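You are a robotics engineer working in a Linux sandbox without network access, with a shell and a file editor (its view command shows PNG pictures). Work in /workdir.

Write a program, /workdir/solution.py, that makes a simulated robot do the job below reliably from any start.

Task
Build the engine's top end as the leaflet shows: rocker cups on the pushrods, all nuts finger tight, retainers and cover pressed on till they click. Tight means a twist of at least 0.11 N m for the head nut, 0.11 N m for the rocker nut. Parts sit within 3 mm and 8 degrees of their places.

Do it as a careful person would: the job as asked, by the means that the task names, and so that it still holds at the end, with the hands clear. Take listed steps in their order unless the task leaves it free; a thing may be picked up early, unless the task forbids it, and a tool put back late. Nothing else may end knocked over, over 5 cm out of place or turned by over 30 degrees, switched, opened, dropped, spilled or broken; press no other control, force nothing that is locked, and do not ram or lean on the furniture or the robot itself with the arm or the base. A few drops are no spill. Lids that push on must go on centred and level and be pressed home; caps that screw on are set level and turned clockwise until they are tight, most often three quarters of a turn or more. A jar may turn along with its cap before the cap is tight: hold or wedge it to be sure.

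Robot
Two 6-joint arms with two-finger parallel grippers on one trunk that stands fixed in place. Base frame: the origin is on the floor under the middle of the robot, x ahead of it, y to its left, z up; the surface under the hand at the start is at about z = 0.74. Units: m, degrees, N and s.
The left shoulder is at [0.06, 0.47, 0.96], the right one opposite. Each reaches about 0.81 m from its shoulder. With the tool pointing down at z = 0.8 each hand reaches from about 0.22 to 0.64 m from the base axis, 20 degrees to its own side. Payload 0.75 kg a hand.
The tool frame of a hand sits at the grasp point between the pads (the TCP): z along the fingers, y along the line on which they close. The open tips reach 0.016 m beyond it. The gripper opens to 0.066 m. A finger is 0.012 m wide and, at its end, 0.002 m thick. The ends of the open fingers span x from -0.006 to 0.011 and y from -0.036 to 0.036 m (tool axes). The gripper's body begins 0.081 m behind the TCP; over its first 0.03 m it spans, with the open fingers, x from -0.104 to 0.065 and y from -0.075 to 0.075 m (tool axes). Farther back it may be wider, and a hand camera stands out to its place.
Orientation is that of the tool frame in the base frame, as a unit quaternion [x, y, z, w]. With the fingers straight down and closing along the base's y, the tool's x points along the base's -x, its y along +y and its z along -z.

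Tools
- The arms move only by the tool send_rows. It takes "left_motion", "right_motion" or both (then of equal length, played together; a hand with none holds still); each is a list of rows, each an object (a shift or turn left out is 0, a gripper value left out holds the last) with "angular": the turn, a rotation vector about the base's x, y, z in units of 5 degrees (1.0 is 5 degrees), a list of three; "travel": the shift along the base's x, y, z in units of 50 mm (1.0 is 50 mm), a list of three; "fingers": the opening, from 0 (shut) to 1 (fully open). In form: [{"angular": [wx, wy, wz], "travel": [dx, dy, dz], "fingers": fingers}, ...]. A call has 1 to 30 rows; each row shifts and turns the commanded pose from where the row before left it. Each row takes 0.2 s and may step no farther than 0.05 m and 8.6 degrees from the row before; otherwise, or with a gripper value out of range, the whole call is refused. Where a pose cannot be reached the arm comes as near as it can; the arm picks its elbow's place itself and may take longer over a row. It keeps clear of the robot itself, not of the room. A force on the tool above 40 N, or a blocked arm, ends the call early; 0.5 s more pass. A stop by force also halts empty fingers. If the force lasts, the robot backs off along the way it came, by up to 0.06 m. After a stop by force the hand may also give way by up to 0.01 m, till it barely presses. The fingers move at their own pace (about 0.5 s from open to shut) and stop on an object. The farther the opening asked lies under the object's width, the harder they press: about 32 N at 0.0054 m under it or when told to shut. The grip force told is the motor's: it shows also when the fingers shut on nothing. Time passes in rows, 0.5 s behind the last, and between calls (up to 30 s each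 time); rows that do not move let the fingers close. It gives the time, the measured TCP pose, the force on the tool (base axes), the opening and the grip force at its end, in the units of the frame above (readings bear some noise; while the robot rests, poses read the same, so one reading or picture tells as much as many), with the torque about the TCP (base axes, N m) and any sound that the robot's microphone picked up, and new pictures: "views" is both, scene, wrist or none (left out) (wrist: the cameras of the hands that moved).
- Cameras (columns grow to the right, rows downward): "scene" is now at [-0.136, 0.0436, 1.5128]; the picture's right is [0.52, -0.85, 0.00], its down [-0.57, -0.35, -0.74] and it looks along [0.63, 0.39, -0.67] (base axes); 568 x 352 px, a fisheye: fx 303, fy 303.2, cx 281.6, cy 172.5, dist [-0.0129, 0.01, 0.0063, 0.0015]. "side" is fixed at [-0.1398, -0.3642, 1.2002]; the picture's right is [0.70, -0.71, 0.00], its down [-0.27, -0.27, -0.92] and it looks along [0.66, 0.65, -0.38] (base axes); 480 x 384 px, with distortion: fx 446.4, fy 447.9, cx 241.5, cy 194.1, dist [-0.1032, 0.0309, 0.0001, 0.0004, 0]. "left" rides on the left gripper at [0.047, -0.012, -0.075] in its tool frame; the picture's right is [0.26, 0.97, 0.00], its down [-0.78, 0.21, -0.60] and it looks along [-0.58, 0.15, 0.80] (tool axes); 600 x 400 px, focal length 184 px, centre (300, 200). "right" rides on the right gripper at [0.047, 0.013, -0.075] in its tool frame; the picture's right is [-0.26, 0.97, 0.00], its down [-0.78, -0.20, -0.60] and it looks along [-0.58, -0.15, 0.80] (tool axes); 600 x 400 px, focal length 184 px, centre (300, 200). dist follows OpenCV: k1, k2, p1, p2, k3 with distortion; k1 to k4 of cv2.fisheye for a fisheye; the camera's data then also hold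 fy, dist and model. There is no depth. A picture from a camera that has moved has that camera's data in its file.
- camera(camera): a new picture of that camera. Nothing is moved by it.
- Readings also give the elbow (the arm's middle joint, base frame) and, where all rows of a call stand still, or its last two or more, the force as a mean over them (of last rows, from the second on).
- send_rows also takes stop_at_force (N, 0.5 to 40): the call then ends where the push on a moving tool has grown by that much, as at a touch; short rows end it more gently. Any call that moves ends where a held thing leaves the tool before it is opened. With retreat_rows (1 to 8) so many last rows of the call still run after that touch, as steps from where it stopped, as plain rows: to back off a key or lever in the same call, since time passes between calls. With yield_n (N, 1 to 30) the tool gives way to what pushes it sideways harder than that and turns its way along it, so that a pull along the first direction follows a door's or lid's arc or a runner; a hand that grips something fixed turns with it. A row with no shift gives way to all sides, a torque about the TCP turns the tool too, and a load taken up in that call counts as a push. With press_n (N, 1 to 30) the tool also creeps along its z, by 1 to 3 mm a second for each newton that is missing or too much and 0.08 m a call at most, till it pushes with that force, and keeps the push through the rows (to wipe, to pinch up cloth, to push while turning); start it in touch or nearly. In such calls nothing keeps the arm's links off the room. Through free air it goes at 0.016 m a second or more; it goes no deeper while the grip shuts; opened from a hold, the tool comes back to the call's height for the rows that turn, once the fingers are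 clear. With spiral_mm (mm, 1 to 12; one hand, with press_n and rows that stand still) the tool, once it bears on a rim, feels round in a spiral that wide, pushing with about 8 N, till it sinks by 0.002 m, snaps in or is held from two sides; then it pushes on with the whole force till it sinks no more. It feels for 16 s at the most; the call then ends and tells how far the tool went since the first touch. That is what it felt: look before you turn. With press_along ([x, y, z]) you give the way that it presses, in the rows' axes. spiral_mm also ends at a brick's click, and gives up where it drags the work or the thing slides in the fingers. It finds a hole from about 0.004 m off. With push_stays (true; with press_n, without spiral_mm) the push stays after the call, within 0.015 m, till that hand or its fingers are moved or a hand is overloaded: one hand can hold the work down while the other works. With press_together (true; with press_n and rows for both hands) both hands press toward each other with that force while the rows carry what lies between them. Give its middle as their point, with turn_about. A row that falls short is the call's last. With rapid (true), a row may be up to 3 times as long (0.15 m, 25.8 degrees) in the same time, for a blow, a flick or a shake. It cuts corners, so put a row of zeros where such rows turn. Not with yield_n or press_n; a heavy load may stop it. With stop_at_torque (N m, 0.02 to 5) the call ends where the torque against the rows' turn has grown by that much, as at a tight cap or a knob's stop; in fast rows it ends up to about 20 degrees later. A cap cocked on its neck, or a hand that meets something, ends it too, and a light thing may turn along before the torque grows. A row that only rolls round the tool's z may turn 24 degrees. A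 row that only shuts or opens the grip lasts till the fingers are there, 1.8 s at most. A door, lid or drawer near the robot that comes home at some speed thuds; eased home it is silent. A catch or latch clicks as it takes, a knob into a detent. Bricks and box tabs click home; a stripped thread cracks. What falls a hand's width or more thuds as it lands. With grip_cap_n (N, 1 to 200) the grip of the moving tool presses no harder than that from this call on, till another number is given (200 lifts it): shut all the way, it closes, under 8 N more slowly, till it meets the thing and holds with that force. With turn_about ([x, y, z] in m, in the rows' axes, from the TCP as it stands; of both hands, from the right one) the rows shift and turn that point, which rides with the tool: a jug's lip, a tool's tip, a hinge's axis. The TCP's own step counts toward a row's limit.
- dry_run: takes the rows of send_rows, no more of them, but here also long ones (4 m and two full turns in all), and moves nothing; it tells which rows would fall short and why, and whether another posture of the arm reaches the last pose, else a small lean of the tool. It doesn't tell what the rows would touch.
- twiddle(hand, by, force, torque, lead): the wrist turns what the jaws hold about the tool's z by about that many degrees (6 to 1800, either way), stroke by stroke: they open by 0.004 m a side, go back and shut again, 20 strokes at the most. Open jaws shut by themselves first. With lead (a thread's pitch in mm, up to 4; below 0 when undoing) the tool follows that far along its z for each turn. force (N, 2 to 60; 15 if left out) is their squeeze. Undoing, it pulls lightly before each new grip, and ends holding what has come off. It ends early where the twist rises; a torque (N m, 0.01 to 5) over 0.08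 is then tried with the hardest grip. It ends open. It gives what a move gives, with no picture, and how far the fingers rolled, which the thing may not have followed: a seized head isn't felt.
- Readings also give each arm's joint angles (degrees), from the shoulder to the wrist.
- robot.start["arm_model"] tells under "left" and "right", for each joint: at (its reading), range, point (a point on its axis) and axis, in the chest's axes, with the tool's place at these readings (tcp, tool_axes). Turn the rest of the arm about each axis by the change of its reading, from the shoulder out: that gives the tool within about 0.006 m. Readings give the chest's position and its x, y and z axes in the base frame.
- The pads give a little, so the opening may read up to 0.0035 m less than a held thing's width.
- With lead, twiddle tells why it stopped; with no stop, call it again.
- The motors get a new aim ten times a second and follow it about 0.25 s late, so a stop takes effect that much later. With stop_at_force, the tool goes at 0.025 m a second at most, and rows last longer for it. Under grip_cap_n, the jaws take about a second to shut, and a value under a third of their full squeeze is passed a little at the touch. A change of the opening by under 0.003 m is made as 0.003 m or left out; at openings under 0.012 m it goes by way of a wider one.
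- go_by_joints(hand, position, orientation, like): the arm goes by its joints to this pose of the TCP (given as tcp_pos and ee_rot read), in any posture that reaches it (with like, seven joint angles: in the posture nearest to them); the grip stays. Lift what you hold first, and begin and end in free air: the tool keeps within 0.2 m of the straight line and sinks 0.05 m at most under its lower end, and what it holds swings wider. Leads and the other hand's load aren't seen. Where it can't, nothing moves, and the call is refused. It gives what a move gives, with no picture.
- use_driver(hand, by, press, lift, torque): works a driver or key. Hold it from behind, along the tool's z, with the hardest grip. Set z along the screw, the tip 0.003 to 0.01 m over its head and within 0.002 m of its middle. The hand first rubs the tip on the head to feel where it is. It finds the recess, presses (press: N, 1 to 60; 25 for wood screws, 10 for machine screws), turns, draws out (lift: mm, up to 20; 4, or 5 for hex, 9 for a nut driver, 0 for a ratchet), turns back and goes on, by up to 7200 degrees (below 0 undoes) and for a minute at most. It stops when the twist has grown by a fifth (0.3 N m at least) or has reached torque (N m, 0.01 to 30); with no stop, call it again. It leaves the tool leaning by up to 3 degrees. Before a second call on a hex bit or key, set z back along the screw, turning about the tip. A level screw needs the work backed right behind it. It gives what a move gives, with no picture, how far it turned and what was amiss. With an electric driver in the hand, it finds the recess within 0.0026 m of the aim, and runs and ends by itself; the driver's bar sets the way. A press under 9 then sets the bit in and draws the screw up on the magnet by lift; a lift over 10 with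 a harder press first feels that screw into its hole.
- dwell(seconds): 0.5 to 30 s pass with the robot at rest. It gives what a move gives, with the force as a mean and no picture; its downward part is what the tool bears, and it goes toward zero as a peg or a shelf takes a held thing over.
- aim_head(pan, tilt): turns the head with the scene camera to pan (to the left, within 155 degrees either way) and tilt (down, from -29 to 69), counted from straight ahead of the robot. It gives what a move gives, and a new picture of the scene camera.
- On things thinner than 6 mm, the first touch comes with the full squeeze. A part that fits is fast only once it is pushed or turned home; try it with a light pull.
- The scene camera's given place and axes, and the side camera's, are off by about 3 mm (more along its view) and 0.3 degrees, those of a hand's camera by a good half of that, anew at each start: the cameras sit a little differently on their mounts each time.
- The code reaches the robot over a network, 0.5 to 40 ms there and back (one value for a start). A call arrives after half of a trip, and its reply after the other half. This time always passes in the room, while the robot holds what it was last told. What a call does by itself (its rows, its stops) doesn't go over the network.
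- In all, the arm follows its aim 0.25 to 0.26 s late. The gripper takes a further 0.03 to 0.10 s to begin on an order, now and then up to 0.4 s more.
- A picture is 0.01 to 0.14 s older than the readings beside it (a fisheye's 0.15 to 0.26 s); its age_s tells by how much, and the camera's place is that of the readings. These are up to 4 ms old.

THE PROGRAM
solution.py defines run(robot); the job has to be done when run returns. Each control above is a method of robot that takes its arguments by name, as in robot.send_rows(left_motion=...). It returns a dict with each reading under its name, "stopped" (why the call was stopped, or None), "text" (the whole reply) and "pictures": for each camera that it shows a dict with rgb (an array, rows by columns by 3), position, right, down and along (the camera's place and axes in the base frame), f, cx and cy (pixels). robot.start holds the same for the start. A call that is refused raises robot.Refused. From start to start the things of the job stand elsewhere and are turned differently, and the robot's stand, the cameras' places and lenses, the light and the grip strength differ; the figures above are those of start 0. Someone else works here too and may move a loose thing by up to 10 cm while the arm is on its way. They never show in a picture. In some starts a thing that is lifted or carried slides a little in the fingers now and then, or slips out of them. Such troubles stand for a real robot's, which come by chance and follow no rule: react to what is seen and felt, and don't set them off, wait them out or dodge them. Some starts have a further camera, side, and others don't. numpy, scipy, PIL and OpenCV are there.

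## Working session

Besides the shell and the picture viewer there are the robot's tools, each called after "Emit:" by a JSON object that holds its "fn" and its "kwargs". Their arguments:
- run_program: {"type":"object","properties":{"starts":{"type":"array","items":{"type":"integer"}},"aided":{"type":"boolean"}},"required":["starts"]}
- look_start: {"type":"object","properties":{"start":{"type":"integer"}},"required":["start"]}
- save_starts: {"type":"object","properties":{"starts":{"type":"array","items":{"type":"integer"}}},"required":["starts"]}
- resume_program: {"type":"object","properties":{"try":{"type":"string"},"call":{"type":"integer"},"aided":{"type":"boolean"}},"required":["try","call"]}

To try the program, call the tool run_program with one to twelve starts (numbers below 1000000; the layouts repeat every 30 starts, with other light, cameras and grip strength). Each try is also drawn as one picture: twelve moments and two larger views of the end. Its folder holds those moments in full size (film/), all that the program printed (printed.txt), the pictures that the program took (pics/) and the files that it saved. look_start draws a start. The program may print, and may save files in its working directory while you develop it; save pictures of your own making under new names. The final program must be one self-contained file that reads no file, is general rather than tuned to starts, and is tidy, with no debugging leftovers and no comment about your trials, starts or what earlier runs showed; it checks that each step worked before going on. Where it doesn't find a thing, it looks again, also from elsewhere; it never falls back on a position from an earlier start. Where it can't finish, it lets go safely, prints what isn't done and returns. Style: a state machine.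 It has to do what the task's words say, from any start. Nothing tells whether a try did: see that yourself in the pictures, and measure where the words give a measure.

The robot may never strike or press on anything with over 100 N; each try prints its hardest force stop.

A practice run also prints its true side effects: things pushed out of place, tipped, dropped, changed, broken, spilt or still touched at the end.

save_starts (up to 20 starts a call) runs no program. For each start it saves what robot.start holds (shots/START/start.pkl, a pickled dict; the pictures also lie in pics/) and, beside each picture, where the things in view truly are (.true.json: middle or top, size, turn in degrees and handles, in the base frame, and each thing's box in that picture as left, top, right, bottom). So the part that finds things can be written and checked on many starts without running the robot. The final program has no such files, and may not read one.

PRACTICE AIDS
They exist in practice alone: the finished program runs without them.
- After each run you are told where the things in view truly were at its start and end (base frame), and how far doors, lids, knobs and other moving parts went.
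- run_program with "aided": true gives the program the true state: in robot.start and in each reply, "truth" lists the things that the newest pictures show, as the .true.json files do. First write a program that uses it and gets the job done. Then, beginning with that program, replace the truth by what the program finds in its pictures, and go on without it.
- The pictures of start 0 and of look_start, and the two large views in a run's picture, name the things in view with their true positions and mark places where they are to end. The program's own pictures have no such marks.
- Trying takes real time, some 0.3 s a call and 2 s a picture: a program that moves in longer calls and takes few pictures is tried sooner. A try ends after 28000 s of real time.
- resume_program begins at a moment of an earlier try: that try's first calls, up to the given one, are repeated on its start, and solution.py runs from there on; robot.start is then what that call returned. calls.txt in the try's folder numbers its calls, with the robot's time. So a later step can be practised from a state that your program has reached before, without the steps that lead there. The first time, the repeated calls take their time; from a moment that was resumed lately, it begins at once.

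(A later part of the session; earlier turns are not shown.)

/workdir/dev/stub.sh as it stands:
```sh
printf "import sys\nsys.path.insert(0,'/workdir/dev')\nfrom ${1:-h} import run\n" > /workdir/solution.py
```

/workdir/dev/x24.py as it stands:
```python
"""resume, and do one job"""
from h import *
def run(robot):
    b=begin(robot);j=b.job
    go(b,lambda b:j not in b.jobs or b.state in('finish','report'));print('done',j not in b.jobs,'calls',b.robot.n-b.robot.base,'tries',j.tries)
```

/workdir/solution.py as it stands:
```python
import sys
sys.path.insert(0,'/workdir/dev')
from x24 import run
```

```bash
cd /workdir; cat runs/057_start108/log.txt | cut -c1-220 | head -80; python3 dev/lint.py; cat src/k_work.py
```

```text
!! resumed /workdir/runs/056_start108/ck_0359_885.30.pkl
== 359 carry pushrod left 7 tries 0 cpu 0
  360 t892 travel err [ 0.7 -0.1  0.7] [-0.2 -0.3 -0.2] F[1 0 1] gap 4.6/33N block:0.69 tray:0.59 head:0.71 pushrod:0.55 held [26.2 -0.5 99.1] 14 OFF [ 0.6  1.1 95.7] [ 0.3 -0.3 39.8]
== 360 insert pushrod left 7 tries 0 cpu 1
  361 t894 line err [-1.4  0.2 -1.4] [ 0.4 -0.4 -0.2] F[0 0 0] gap 4.6/32N block:0.66 tray:0.66 head:0.71 pushrod:0.71 held [23.1 -0.3 99.7] 12 OFF [-1.  -0.8 80.9] [ 0.5  0.4 39.8]
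  362 t896 line err [-0.5 -0.6 -0.3] [ 0.7  0.1 -0.2] F[-2  0 -1] gap 4.6/33N block:0.65 tray:0.64 head:0.71 pushrod:0.69 held [23.1 -0.2 99.6] 12 OFF [-0.4 -0.8 77. ] [ 0.1  0.7 39.8]
  363 t897 line err [-0.2 -0.8 -0.2] [ 0.7  0.1 -0.2] F[-4  1 -1] gap 4.6/33N block:0.64 tray:0.68 head:0.71 pushrod:0.66 held [23.1 -0.2 99.6] 12 OFF [-0.2 -0.3 77. ] [ 0.1  0.7 39.8]
  364 t899 line err [-0.1 -0.7  1.1] [-0.   0.1  0.3] F[3 0 1] gap 4.6/34N block:0.65 tray:0.64 head:0.71 pushrod:0.67 held [23.1 -0.2 99.6] 12 OFF [ 0.7 -0.2 74.6] [-0.1  0.  40.3]
  365 t900 line err [ 0.3 -0.8  0.9] [-0.1 -0.3  0.2] F[1 0 1] gap 4.6/33N block:0.66 tray:0.66 head:0.72 pushrod:0.72 held [23.1 -0.2 99.6] 12 OFF [ 1.   0.7 72. ] [ 0.2 -0.2 40.2]
  366 t902 line err [-0.2 -0.6 -1. ] [0.1 0.4 0.3] F[-1  1  1] gap 4.6/34N block:0.67 tray:0.65 head:0.70 pushrod:0.72 held [23.1 -0.2 99.5] 12 OFF [ 0.5 -0.7 67.6] [-0.3  0.2 40.3]
  367 t904 line err [-0.1 -0.6  1.4] [0.  0.1 0.3] F[ 4 -1  1] gap 4.6/33N block:0.68 tray:0.66 head:0.69 pushrod:0.74 held [23.1 -0.2 99.5] 12 OFF [ 0.5 -0.3 65.4] [-0.1  0.  40.3]
  368 t906 line err [ 0.3 -0.7  0.3] [-0.1 -0.2  0.2] F[1 0 2] gap 4.6/33N block:0.68 tray:0.65 head:0.68 pushrod:0.82 held [23.  -0.1 99.5] 12 OFF [ 0.9  0.7 58.7] [ 0.2 -0.2 40.2]
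  369 t908 line err [-0.5 -0.5  0.1] [-0.1 -0.1  0.1] F[1 0 2] gap 4.6/32N block:0.68 tray:0.69 head:0.68 pushrod:0.75 held [23.  -0.1 99.5] 12 OFF [ 0.7 -0.4 46.8] [ 0.  -0.2 40.1]
  370 t910 line err [ 0.4 -0.9  0.2] [-0.2 -0.1  0.1] F[1 0 1] gap 4.6/33N block:0.68 tray:0.68 head:0.68 pushrod:0.84 held [23.  -0.1 99.5] 12 OFF [ 1.2  0.5 35. ] [-0.  -0.2 40.1]
  371 t913 line err [-0.1 -0.4  0. ] [-0.2  0.1  0.1] F[0 0 1] gap 4.6/33N block:0.66 tray:0.65 head:0.64 pushrod:0.87 held [23.  -0.1 99.5] 12 OFF [ 0.7 -0.3 23.1] [-0.2 -0.2 40.1]
  372 t915 line err [ 0.5 -0.6  0.3] [-0.3  0.1  0. ] F[0 0 1] gap 4.6/33N block:0.63 tray:0.61 head:0.65 held [23.  -0.1 99.5] 12 OFF [ 1.   0.3 11.4] [-0.2 -0.2 40. ]
  373 t917 line err [ 0.4 -0.5  1.8] [-0.4 -0.4 -0. ] F[0 0 8] gap 4.6/33N block:0.64 tray:0.60 head:0.62 held [23.  -0.1 99.5] 12 OFF [1.2 0.9 1.2] [ 0.2 -0.5 40. ]
== 373 release pushrod left 7 tries 0 cpu 6
  374 t919 fingers  F[1 0 0] gap 14.5/0N   
  375 t921 line err [-1.  -0.2 -1.1] [-0.1  0.1 -0. ] F[ 0  0 -2] gap 14.5/0N block:0.68 tray:0.69 head:0.67 pushrod:0.69  OFF [1.  0.8 1.3] [ 0.6 -0.2 40. ]
== 375 check pushrod left 7 tries 0 cpu 6
unused local axes slack
unused local origin slack
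unused local side rod
unused local a skin
unused local x skin
unused local y skin
unused local r skin
undefined self top
undefined points top
undefined best top
undefined pose top
undefined half top
undefined inside top
undefined r top
unused local points without
unused local directions without
unused local tint tints
unused local total tints
unused local axis roll
unused local back screens
unused local swing allow_slip
unused local place find_from_afar
unused local room usable
unused local points usable
unused local sizes usable
unused local hull find_kit
unused local toward aimed_at
unused local target aimed_at
unused local place find_again
unused local yaw find_again
unused local points stance_cost
unused local sizes stance_cost
unused local others open_spots
unused local world carry
unused local hover carry
unused globals {'run'}
unknown attrs ['start', 'Refused', 'send_rows', 'go_by_joints', 'query', 'aim_head']
unused attrs []
long lines [] 2406
# ------------------------------------------------------------------ the work

TIGHT = 0.11        # N m
LIFTABLE = 435.0    # the longest lever at which the shoulder lifts the cylinder head
TRIES = 16


class Job:
    """One part and its seat, which is given in the frame of the thing that it goes on."""

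    def __init__(self, thing, base, seat, gates, stop):
        self.thing, self.kind, self.base, self.seat = thing, thing.kind, base, seat
        self.gates = gates    # the heights over its seat at which the part meets a stud or a hole
        self.stop = stop      # the height to which the hand lowers it
        self.until = stop     # and where it lets go, if the hand cannot follow so far
        self.yaw = 0.0
        self.bias = (0, 0)    # how far beside its seat it is aimed
        self.home = None      # where it was laid out
        self.refuted = []     # spots that looked like it, and were something else
        self.felt = False     # whether the fingers have tried its seat for it
        self.fast = self.kind.plain
        self.tries = 0
        self.idle = []        # the wrist's twist while the nut runs freely
        self.strokes = 0


def list_jobs(kit):
    block, head = kit[BLOCK][0], kit[CYLINDER_HEAD][0]
    steps = [(DOWEL, block, DOWEL_HOLES, -8.0, (8.0,), -1.5),
             (GASKET, block, [(0, 0)], 0.0, (STUD, 12.0), 4.5),
             (CYLINDER_HEAD, block, [(0, 0)], 2.0, (STUD - 2, 10.0), -3.0),
             (HEAD_NUT, block, STUDS, HEAD + 2, (STUD - HEAD - 2,), 7.2),
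             (SPRING, head, VALVES, HEAD + 5.4, (32.1, 7.0), -1.0),
             (RETAINER, head, VALVES, HEAD + 27.8, (9.7,), 0.0),
             (PUSHROD, head, PUSHROD_HOLES, -37.5, (HEAD + 42.9, 39.5), -1.0),
             (ROCKER, head, ROCKER_STUDS, HEAD + 39.0, (18.9,), -1.0),
             (ROCKER_NUT, head, ROCKER_STUDS, HEAD + 51.5, (6.4,), 6.3),
             (COVER, head, [(0, 0)], HEAD, (68.0, 6.5), -1.0)]
    return [Job(thing, base, flat(x, y, z), gates, stop)
            for kind, base, places, z, gates, stop in steps for thing, (x, y) in zip(kit[kind], places)]


def likeliest(misses):
    """Where to aim next, after a part has landed on a rim at each of these offsets from its seat."""
    grid = np.mgrid[-2:2.1:0.2, -2:2.1:0.2].reshape(2, -1).T
    odds = np.exp(-(grid ** 2).sum(1) / 0.8)
    for miss in misses:
        odds *= 1 - 0.7 * np.exp(-((grid - miss) ** 2).sum(1) / 0.8)
    return grid[odds.argmax()]


class Builder:
    """The state machine. Each state is a method that does one step, checks it, and names the next state."""

    def __init__(self, robot):
        self.robot = robot
        self.hand = Hand(robot)
        self.arm, self.world = self.hand.arm, self.hand.world
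        self.scout = Scout(robot, self.hand)
        self.jobs, self.job = [], None
        self.state = "survey"

    def step(self):
        try:
            self.state = getattr(self, self.state)()
        except (Trouble, self.robot.Refused, ValueError) as trouble:
            print(f"{self.state}: {trouble}")
            if self.job is None or self.state in ("give_up", "finish"):
                self.state = "report"
            else:
                self.job.tries += 1
                self.state = "recover" if self.job.tries < TRIES else "give_up"

    # what the states share

    def seat(self):
        return self.world.pose(self.job.base) @ self.job.seat

    def offset(self):
        """The part's pose, seen from its seat."""
        return inverse(self.seat()) @ self.world.pose(self.job.thing)

    def height(self):
        return self.offset()[2, 3]

    def aside(self):
        return norm(self.offset()[:2, 3])

    def aim(self, height):
        """The tool's pose that holds the part at this height over its seat."""
        return self.seat() @ flat(*self.job.bias, height, self.job.yaw) @ inverse(self.job.thing.pose)

    def is_threaded(self):
        """Whether the part sits on its stud or in its hole, however far down."""
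        return self.aside() < 3.5 and self.height() < self.job.gates[0] + 1.5 and lean(self.offset()) < 12 * DEG

    def is_home(self):
        turn = abs(heading(self.offset())) if self.job.kind.keyed else 0.0
        placed = self.aside() < 2.5 and self.height() < 2.8 and lean(self.offset()) < 7 * DEG and turn < 4.5 * DEG
        return placed and is_seen(self.job.thing)

    def move_part(self, height, free=False):
        self.hand.line(self.aim(height), 3.0, self.job.thing.pose[:3, 3], look=True, free=free)

    def line_up(self, height, within, free=True):
        self.hand.home_in(lambda: self.aim(height), within, 2.0, 5, point=self.job.thing.pose[:3, 3], free=free)

    def sink(self, goal, stride=12.0):
        """Lowers the part in strides; tells whether it got near the goal."""
        while True:
            start = self.height()
            self.move_part(max(goal, start - stride))
            if self.height() < goal + 2.5:
                return True
            if self.height() > start - 1.3:
                return False

    def feel(self):
        """Lets the part find its way off a rim."""
        self.arm.spiral()
        self.shaken()
        self.hand.look()

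    def shaken(self, share=1.0):
        """The block stands loose, and may shift when it is pushed."""
        self.world.loosen(self.block, share * slack((0.5, 0.5, 0.02), (0.01, 0.01, 0.3)))

    def shut(self):
        kind = self.job.kind
        self.hand.fingers(0, grip_cap_n=kind.force)
        self.hand.grip_gap = self.arm.gap
        if not -3.6 - 3 * (not self.grip.serves and kind is ROCKER) < self.arm.gap - self.grip.width < 2.4:
            self.world.shunned.append(self.world.tool())
            self.job.refuted += [carry(self.world.pose(self.job.thing), kind.middle)] * (self.arm.gap < 2)
            self.job.thing.least = SEEN
            raise Trouble(f"the fingers missed the {kind.name}")

    def plan_grip(self, give=0.0):
        job, world, thing, kind = self.job, self.world, self.job.thing, self.job.kind
        if kind is COVER and abs(heading(self.offset())) > 90 * DEG:
            world.take_as_turned(thing, flat(yaw=math.pi))
        pose, threaded = world.pose(thing), self.is_threaded()
        room = Room(world, [thing] + [other for other in world.things if other.kind is STAND and kind is GASKET], give)
        if lean(pose) < 40 * DEG:
            target = raised(self.seat(), max(job.stop, 0)) if kind.keyed and not threaded else None
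            return choose_grip(world, room, thing, [0] if kind.pitch and threaded else range(0, 52, 4), target)
        ends = [choose_side_grip(world, room, kind, end) for end in [pose] + [pose @ kind.over_end] * kind.even]
        if ends[-1][0] < ends[0][0]:
            world.take_as_turned(thing, kind.over_end)
        return min(ends, key=lambda end: end[0])[1]

    def set_down(self):
        """Lets go of the part in the open, and returns the pose in which it should settle there."""
        hand, world, thing, opening = self.hand, self.world, self.job.thing, min(OPEN, self.arm.gap + 7)
        tool, pose = choose_spot(world, thing, self.scout.ground, opening)
        hand.travel(raised(tool, 25))
        hand.home_in(lambda: tool, 4.0, 1.2, 3, 4.0, free=False)
        world.lay(thing, pose)
        if thing.kind.weight:
            hand.bear(0.0)
            self.arm.relax()
        hand.fingers(opening)
        tool = world.tool()
        back = -tool[:3, 2] * (1, 1, abs(tool[2, 1]) < 0.5)    # a finger that lies over the part tips it back as it leaves
        hand.line(frame(tool[:3, 3] + 18 * unit(back), tool[:3, :3]), 3.0, free=False)
        self.withdraw()
        return pose

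    def pull_out(self):
        rise = self.job.gates[0] + 12 - self.height() if self.aside() < 15 else 15.0
        self.hand.line(self.hand.drawn_in(raised(self.world.tool(), max(rise, 3.0))), 5.0, look=True, free=False)

    def view_seat(self):
        self.hand.view(self.job.thing, stances_round(self.seat()[:3, 3] + self.job.kind.height * UP, (0, 30), (45, 70), (0, 15)))

    def withdraw(self, spare=22.0):
        """Draws the open fingers up till they are over the part."""
        world, thing = self.world, self.job.thing
        top = carry(world.pose(thing), thing.kind.skin)[:, 2].max()
        rise = np.clip(top + spare - carry(world.tool(), (0, 0, TIP))[2], 5, 90)
        self.hand.line(self.hand.drawn_in(raised(world.tool(), rise)), 6.0, look=True, free=False)

    # the states

    def survey(self):
        self.scout.clear_view()
        kit = self.scout.find_kit()
        self.scout.gauge_arm(kit)
        self.block, self.tray = kit[BLOCK][0], kit[TRAY][0]
        self.scout.turned_round(self.block)
        self.jobs = list_jobs(kit)
        return "next"

    def next(self):
        if not self.jobs:
            return "finish"
        self.job, self.world.shunned = self.jobs[0], []
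        thing = self.job.thing
        if not thing.watched:
            thing.watched = True
            self.world.loosen(thing, slack((0.7, 0.7, 0.1), (0.2, 0.2, 1)))
        self.job.home = self.world.pose(thing)
        return "approach"

    def approach(self):
        """Brings the open fingers over the part, and makes sure that it is there."""
        hand, world, thing, kind = self.hand, self.world, self.job.thing, self.job.kind
        grip = self.plan_grip() or self.plan_grip(give=4.0)
        if grip is None:
            print(f"approach: there is no way to grip the {kind.name} as it seems to lie")
            self.job.refuted.append(carry(world.pose(thing), kind.middle))
            return "search"
        self.grip, planned = grip, world.pose(thing)
        hand.travel(self.grip.tool(planned, self.grip.depth + 30), self.grip.opening)
        if kind.keyed and kind.tints and kind is not COVER and not self.is_threaded() and self.scout.turned_round(thing):
            return "approach"
        if not is_seen(thing):
            return "search"
        change = difference(world.pose(thing), planned)
        return "approach" if norm(change[:3]) > 12 or kind.closings and norm(change[3:]) > 12 * DEG else "grasp"

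    def search(self):
        """The part has been moved, or has fallen; it may have fallen into its place."""
        job, world, thing = self.job, self.world, self.job.thing
        job.tries += 1
        if job.tries >= TRIES:
            return "give_up"
        around, thing.least = world.pose(thing)[:3, 3], SEEN
        if self.aside() < 40:
            world.put(thing, job.base, job.seat @ flat(yaw=job.yaw), slack((0.7, 0.7, 1.5), (1, 1, 4)))
            self.view_seat()
            if job.fast and self.is_home():
                return "check"
            if (thing.support or 0.0) > (SEEN if job.felt else FAINT):    # steel on steel shows faintly; the fingers will tell
                thing.least, job.felt = FAINT, True
                return "approach"
        else:
            around = (around + job.home[:3, 3]) / 2
        world.lay(thing, job.home)
        self.scout.find_again(thing, around, job.home, job.refuted)
< truncated lines 301-309 >
... free=False)
        threaded = self.is_threaded()
        if kind.pitch and threaded:
            return "screw"
        self.shut()
        if norm(difference(world.pose(thing), job.home)[:3]) < 8:
            job.home = world.pose(thing)
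        world.pinch(thing, grip.spot)
        self.clicks, job.until = self.arm.clicks, job.stop
        if threaded:
            job.yaw = heading(self.offset()) if not kind.period else 0.0
            return "insert"
        thing.least = SEEN
        return "lift"

    def lift(self):
        job, hand, world = self.job, self.hand, self.world
        if job.kind.weight:
            self.slide_nearer(LIFTABLE - 20 * job.tries)
        start = world.tool()
        hand.bear(job.kind.weight)
        hand.line(raised(start, job.kind.rise), 5.0, look=True, free=False)
        world.loosen(self.tray, slack((0.2, 0.2, 0.01), (0.01, 0.01, 0.05)))
        if world.tool()[2, 3] < start[2, 3] + job.kind.rise / 2:
            hand.bear(0.0)
            hand.line(start, 5.0, look=True, free=False)
            job.tries += 1
            return "lift" if job.tries < TRIES else "give_up"
        if job.kind is GASKET and job.home[2, 3] < TABLE + 30 and not any(t.kind is STAND for t in world.things):
            world.add(STAND, job.home)
        return "carry" if self.grip.serves else "regrip"

    def regrip(self):
        """Sets the part down to take it anew; one that has fallen over is stood up on the way."""
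        job = self.job
        job.tries += 1
        if job.tries >= TRIES:
            return "give_up"
        return "approach" if self.scout.look_close(job.thing, self.set_down()) else "search"

    def slide_nearer(self, limit):
        """The shoulder cannot lift the cylinder head from far out, so it is first slid inward over the table."""
        hand, world = self.hand, self.world
        room, (points, sizes) = Room(world), hand.body([self.arm.gap])
        for _ in range(3):
            start = world.tool()
            best, inward = (lever(world, start) - 5, None), unit((world.chain.shoulder - start[:3, 3]) * (1, 1, 0))
            if best[0] < limit - 5:
                return
            for bearing in np.radians(range(-75, 76, 15)):
                for distance in range(6, 130, 6):
                    tool = frame(start[:3, 3] + distance * spin(bearing * UP) @ inward, start[:3, :3])
                    q = world.solve(tool, self.arm.q)
                    if q is None or abs(q[4]) < 7 * DEG or room.clearance(carry(raised(tool, 8), points), sizes) < 4:
                        break
                    cost = max(lever(world, tool), limit - 12) + 0.03 * distance
                    best = min(best, (cost, tool), key=lambda pair: pair[0])
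            if best[1] is None:
                return
            hand.line(best[1], 4.0, look=True, free=False)

    def choose_yaw(self):
        """The handiest way round to bring the part down to where it is let go; None if the hand does not fit there."""
        job, world, kind = self.job, self.world, self.job.kind
        room, best = Room(world), (math.inf, None)
        for job.yaw in [0.0] if kind.keyed else np.radians(range(0, 360, 10)):
            cost = stance_cost(world, room, self.aim(max(job.until, 0)), kind.width + 8, job.gates[0] + 10 - max(job.until, 0))
            bends = [world.wrist_bend(self.aim(height)) for height in (job.until, job.gates[0] + 22)]
            if cost is not None and not kind.keyed:
                cost += max(0.0, 25 - min(bends) / DEG)
            if cost is not None and kind is PUSHROD:
                back = inverse(world.pose(job.base))
                eye = (back @ self.aim(job.gates[0] + 15) @ world.mount)[:3, 3]
                cost += 3 * job.base.shape.hides(eye, carry(job.seat, [(0, 0, job.gates[0] + 15)]), 2.0)[0]
            if cost is not None and cost < best[0]:
                best = cost, job.yaw
        return best[1]

    def carry(self):
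        job, hand, world, kind = self.job, self.hand, self.world, self.job.kind
        job.bias, job.felt, job.fast = (0, 0), False, kind.plain
        for job.until in [job.stop] + [job.gates[0] - 28] * (kind is PUSHROD):
            yaw = self.choose_yaw()
            if yaw is not None:
                break
        else:
            return "regrip"
        job.yaw = yaw
        hover = self.aim(job.gates[0] + 22)
        if kind is CYLINDER_HEAD:
            beside = [frame(hover[:3, 3] + distance * spin(bearing * UP)[:, 0], hover[:3, :3])
                      for distance in (110, 150) for bearing in np.radians(range(0, 360, 20))]
            hand.view(job.base, [tool for tool in beside if lever(world, tool) < LIFTABLE and abs(world.wrist_bend(tool)) > 10 * DEG])
        hand.travel(self.aim(job.gates[0] + 22))
        if job.base.support is not None and job.base.support < 0.25:
            raise Trouble(f"the {job.base.kind.name} is not where it was")
        return "start_nut" if kind.pitch else "insert"

    def insert(self):
        job = self.job
        for gate in job.gates:
            if job.kind is PUSHROD and self.height() > job.gates[0] - 2.5:
                self.feed_rod(gate)
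                break
            if job.until < gate < self.height() + 2.5:
                self.pass_gate(gate, gate == job.gates[0])
        near = max(job.until, 0) + (4.5 if job.kind.clicks else 3)
        if not self.sink(job.until) and self.height() > near and job.kind is not PUSHROD:
            self.feel()
            if self.height() > near:
                raise Trouble(f"the {job.kind.name} does not go home")
        return "press" if job.kind.clicks else "release"

    def pass_gate(self, gate, first):
        """Gets the part over the tip of a stud, or into the mouth of a hole. A hard push on the rim would swing it
        round between the pads, so it is rather lifted and aimed anew."""
        job, misses = self.job, []
        within = 2.5 if first and job.kind is COVER else 0.6
        if not first and self.height() > gate + 5:
            self.sink(gate + 3)
        for attempt in range(8):
            if first or attempt or self.aside() > 1.0:
                self.line_up(gate + 3, within, first)
            misses.append(self.offset()[:2, 3])
            if self.sink(max(gate - 6, job.stop), 8.0 if job.kind.tints else 4.0) or self.height() < gate - 3:
                return
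            if attempt % 4 == 3:
                self.feel()
                if self.height() < gate - 3:
                    return
            if lean(self.offset()) > 10 * DEG:
                raise Trouble(f"the {job.kind.name} has swung round in the fingers")
            job.bias = likeliest(misses)
        raise Trouble(f"the {job.kind.name} does not go on")

    def feed_rod(self, gate):
        """A pushrod that is pushed beside its hole skids off, so it goes down by steps that hardly press."""
        stalls = 0
        for _ in range(6):
            if self.height() < gate + 15:
                self.move_part(gate + 22)
            self.world.sight_rod(self.hand.picture, self.job.thing, may_slide=stalls < 2)
            self.line_up(gate + 9, 1.5)
            self.line_up(gate + 4, 0.8)
            stalls = 2 * (self.height() > gate + 6.5)
            while stalls < 2 and self.aside() < (1.6 if self.height() > gate - 2 else 3.0):
                start = self.height()
                self.move_part(start - (3.5 if start > gate - 7 else 7.0))
                stalls = stalls + 1 if self.height() > start - 1.3 else 0
                if self.height() < gate - 12:
                    return
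            if stalls == 2:
                self.world.touched_down(self.job.thing, 0.8 * (self.height() - gate - 0.5))
        raise Trouble("the pushrod does not find its hole")

    def start_nut(self):
        """Sets a nut on the tip of its stud."""
        job = self.job
        self.move_part(job.gates[0] + 8, free=True)
        for _ in range(6):
            self.line_up(job.gates[0] + 2.2, 0.6)
            self.move_part(job.stop - 2.0)
            if self.height() > job.stop + 1.0:
                self.move_part(job.stop - 3.0)
            if self.aside() < 0.85 and self.height() < job.stop + 1.2:
                upright = lean(inverse(self.seat()) @ self.world.tool() @ frame(axes=pointing(0))) < 3.5 * DEG
                return "screw" if upright and abs(job.thing.pose[0, 3]) < 2.5 else "release"
        raise Trouble(f"the {job.kind.name} does not sit on its stud")

    def over_nut(self):
        """The upright pose of the tool, nearest to the present one, that grips the nut by two flats."""
        pose, yaw = self.world.pose(self.job.thing), facing(self.world.tool())
        return grip_pose(self.job.kind, pose, pointing(yaw + wrap(heading(pose) - yaw, 60 * DEG)))

    def take_nut(self):
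        if not self.hand.held:
            miss = difference(self.world.tool(), self.over_nut())
            if norm(miss[:2]) > 1.0 or abs(miss[2]) > 1.5 or norm(miss[3:5]) > 2 * DEG or abs(miss[5]) > 7 * DEG:
                self.hand.home_in(self.over_nut, 1.0, 1.5, 3, free=False)
            self.shut()

    def leave_nut(self, height):
        job = self.job
        pose = job.seat @ flat(z=max(height, 0.0), yaw=facing(self.world.tool()) - heading(self.seat()))
        self.world.put(job.thing, job.base, pose, slack((0.15, 0.15, 0.8), (0.3, 0.3, 14)))
        self.shaken(0.4)

    def roll_limit(self, way):
        """How far the last joint can turn one way before the hand's body meets something."""
        room, q = Room(self.world), self.arm.q.copy()
        while way * q[5] < 150 * DEG and room.clearance(carry(self.world.tool(q + way * np.eye(6)[5] * 0.2), BODY)) > 12:
            q[5] += way * 5 * DEG
        return q[5]

    def screw(self):
        """One stroke: the fingers roll the nut on, let go of it and roll back."""
        job, arm, kind = self.job, self.arm, self.job.kind
        self.take_nut()
        height, first, high = min(self.height(), job.stop), arm.q[5], self.roll_limit(1)
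        free = arm.roll(self.roll_limit(-1), kind.pitch, stop_at_torque=0.08)
        job.idle += [arm.twist()] * free
        self.hand.note(False)
        self.leave_nut(height - kind.pitch * (first - arm.q[5]) / (2 * math.pi))
        arm.roll(high - (high - arm.aim[5]) % (60 * DEG), opening=kind.width + 9, look=True)
        self.hand.note(True)
        job.strokes += 1
        if not free and self.height() < 2.0:
            return "tighten"
        if job.strokes % 14 == 0:
            raise Trouble(f"the {kind.name} does not run down")
        return "screw"

    def tighten(self):
        """Turns the nut on by small steps, till the wrist feels well over the twist asked for or the pads give way."""
        job, arm = self.job, self.arm
        self.take_nut()
        idle, gap, twists, best = max(np.median(job.idle or [0.04]), 0.0), arm.gap, [0.0], 0.0
        while len(twists) < 32 and best < 1.6 * TIGHT and arm.gap < gap + 0.7:
            arm.roll(arm.aim[5] - 2.5 * DEG)
            twists.append(arm.twist() - idle)
            best = np.mean(twists[-2:])
        job.fast = best > 1.25 * TIGHT
        self.hand.note(False)
        self.leave_nut(0.0)
        self.hand.fingers(job.kind.width + 9, look=not job.fast)
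        if not job.fast:
            job.tries += 1
            return "screw" if job.tries < TRIES else "give_up"
        self.withdraw()
        return "check"

    def press(self):
        if self.arm.clicks == self.clicks:
            self.arm.press(32)
        self.job.fast = self.job.fast or self.arm.clicks > self.clicks
        self.shaken()
        self.hand.note(False)
        return "release"

    def release(self):
        job, hand = self.job, self.hand
        self.world.hand_over(job.thing, job.base)
        self.world.loosen(job.thing, slack((0.7, 0.7, 3.0 if job.kind is GASKET else 1.2), 0.7 if job.kind.tints else 2))
        if job.kind.weight:
            hand.bear(0.0)
            self.arm.relax()
        self.shaken()
        hand.fingers(min(OPEN, job.kind.width + 9))
        self.withdraw()
        return "check"

    def check(self):
        """Looks whether the part has stayed in its place."""
        job, world, thing, kind = self.job, self.world, self.job.thing, self.job.kind
        for again in (False, True):
            if again and not is_seen(thing):
                self.view_seat()
            if job.fast and not self.is_home():
                seat = self.seat() @ flat(yaw=0.0 if kind.keyed else heading(self.offset()))
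                world.reconsider(self.hand.picture, thing, seat, slack((0.4, 0.4, 0.8), (1, 1, 2)), -0.08)
        if not is_seen(thing):
            return "search"
        if job.fast and self.is_home():
            if kind is CYLINDER_HEAD:
                world.put(thing, job.base, job.seat, slack((0.4, 0.4, 0.4), (0.1, 0.1, 0.3)))
            else:
                world.put(thing, job.base, job.seat @ flat(yaw=heading(self.offset())), slack(0.1, 0.1))
                thing.watched = False
            self.jobs.pop(0)
            return "next"
        if kind.pitch and not job.fast and self.is_threaded():
            job.tries += 1
            return "approach" if job.tries < TRIES else "give_up"
        raise Trouble(f"the {kind.name} is not home")

    def recover(self):
        """Gets the hand back into free air, with the part or without it."""
        job, hand, world, thing = self.job, self.hand, self.world, self.job.thing
        self.arm.relax()
        hand.note(False)
        if hand.has_lost_hold():
            world.hand_over(thing, None)
            world.loosen(thing, slack(3, 5))
            hand.bear(0.0)
            hand.fingers(self.grip.opening)
            self.withdraw()
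            return "search"
        if hand.held:
            self.pull_out()
            return "regrip" if not self.grip.serves or job.tries % 3 == 0 and not job.kind.tints else "carry"
        hand.fingers(min(OPEN, job.kind.width + job.kind.spare))
        self.withdraw()
        return "approach"

    def give_up(self):
        """Sets down what the hand holds, or leaves it where it is guided."""
        if self.hand.held and self.is_threaded():
            self.release()
        elif self.hand.held and not self.hand.has_lost_hold():
            self.arm.relax()
            self.hand.note(False)
            self.pull_out()
            self.set_down()
        return "finish"

    def finish(self):
        self.hand.travel(LOOKOUT, look=False)
        return "report"

    def report(self):
        if self.job is None:
            print("Not done: nothing has been fitted.")
        elif self.jobs:
            print("Not done:", ", ".join(job.kind.name for job in self.jobs))
        else:
            print("The top end is built.")
        return None


def run(robot):
    builder = Builder(robot)
    while builder.state:
        builder.step()
```

```bash
cd /workdir; sh dev/stub.sh; cp -r src tmp/src_057; cat solution.py; df -h /workdir | tail -1; du -sh runs
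```

```text
import sys
sys.path.insert(0,'/workdir/dev')
from h import run
/dev/vda        252G   24G   58G  30% /
22G	runs
```

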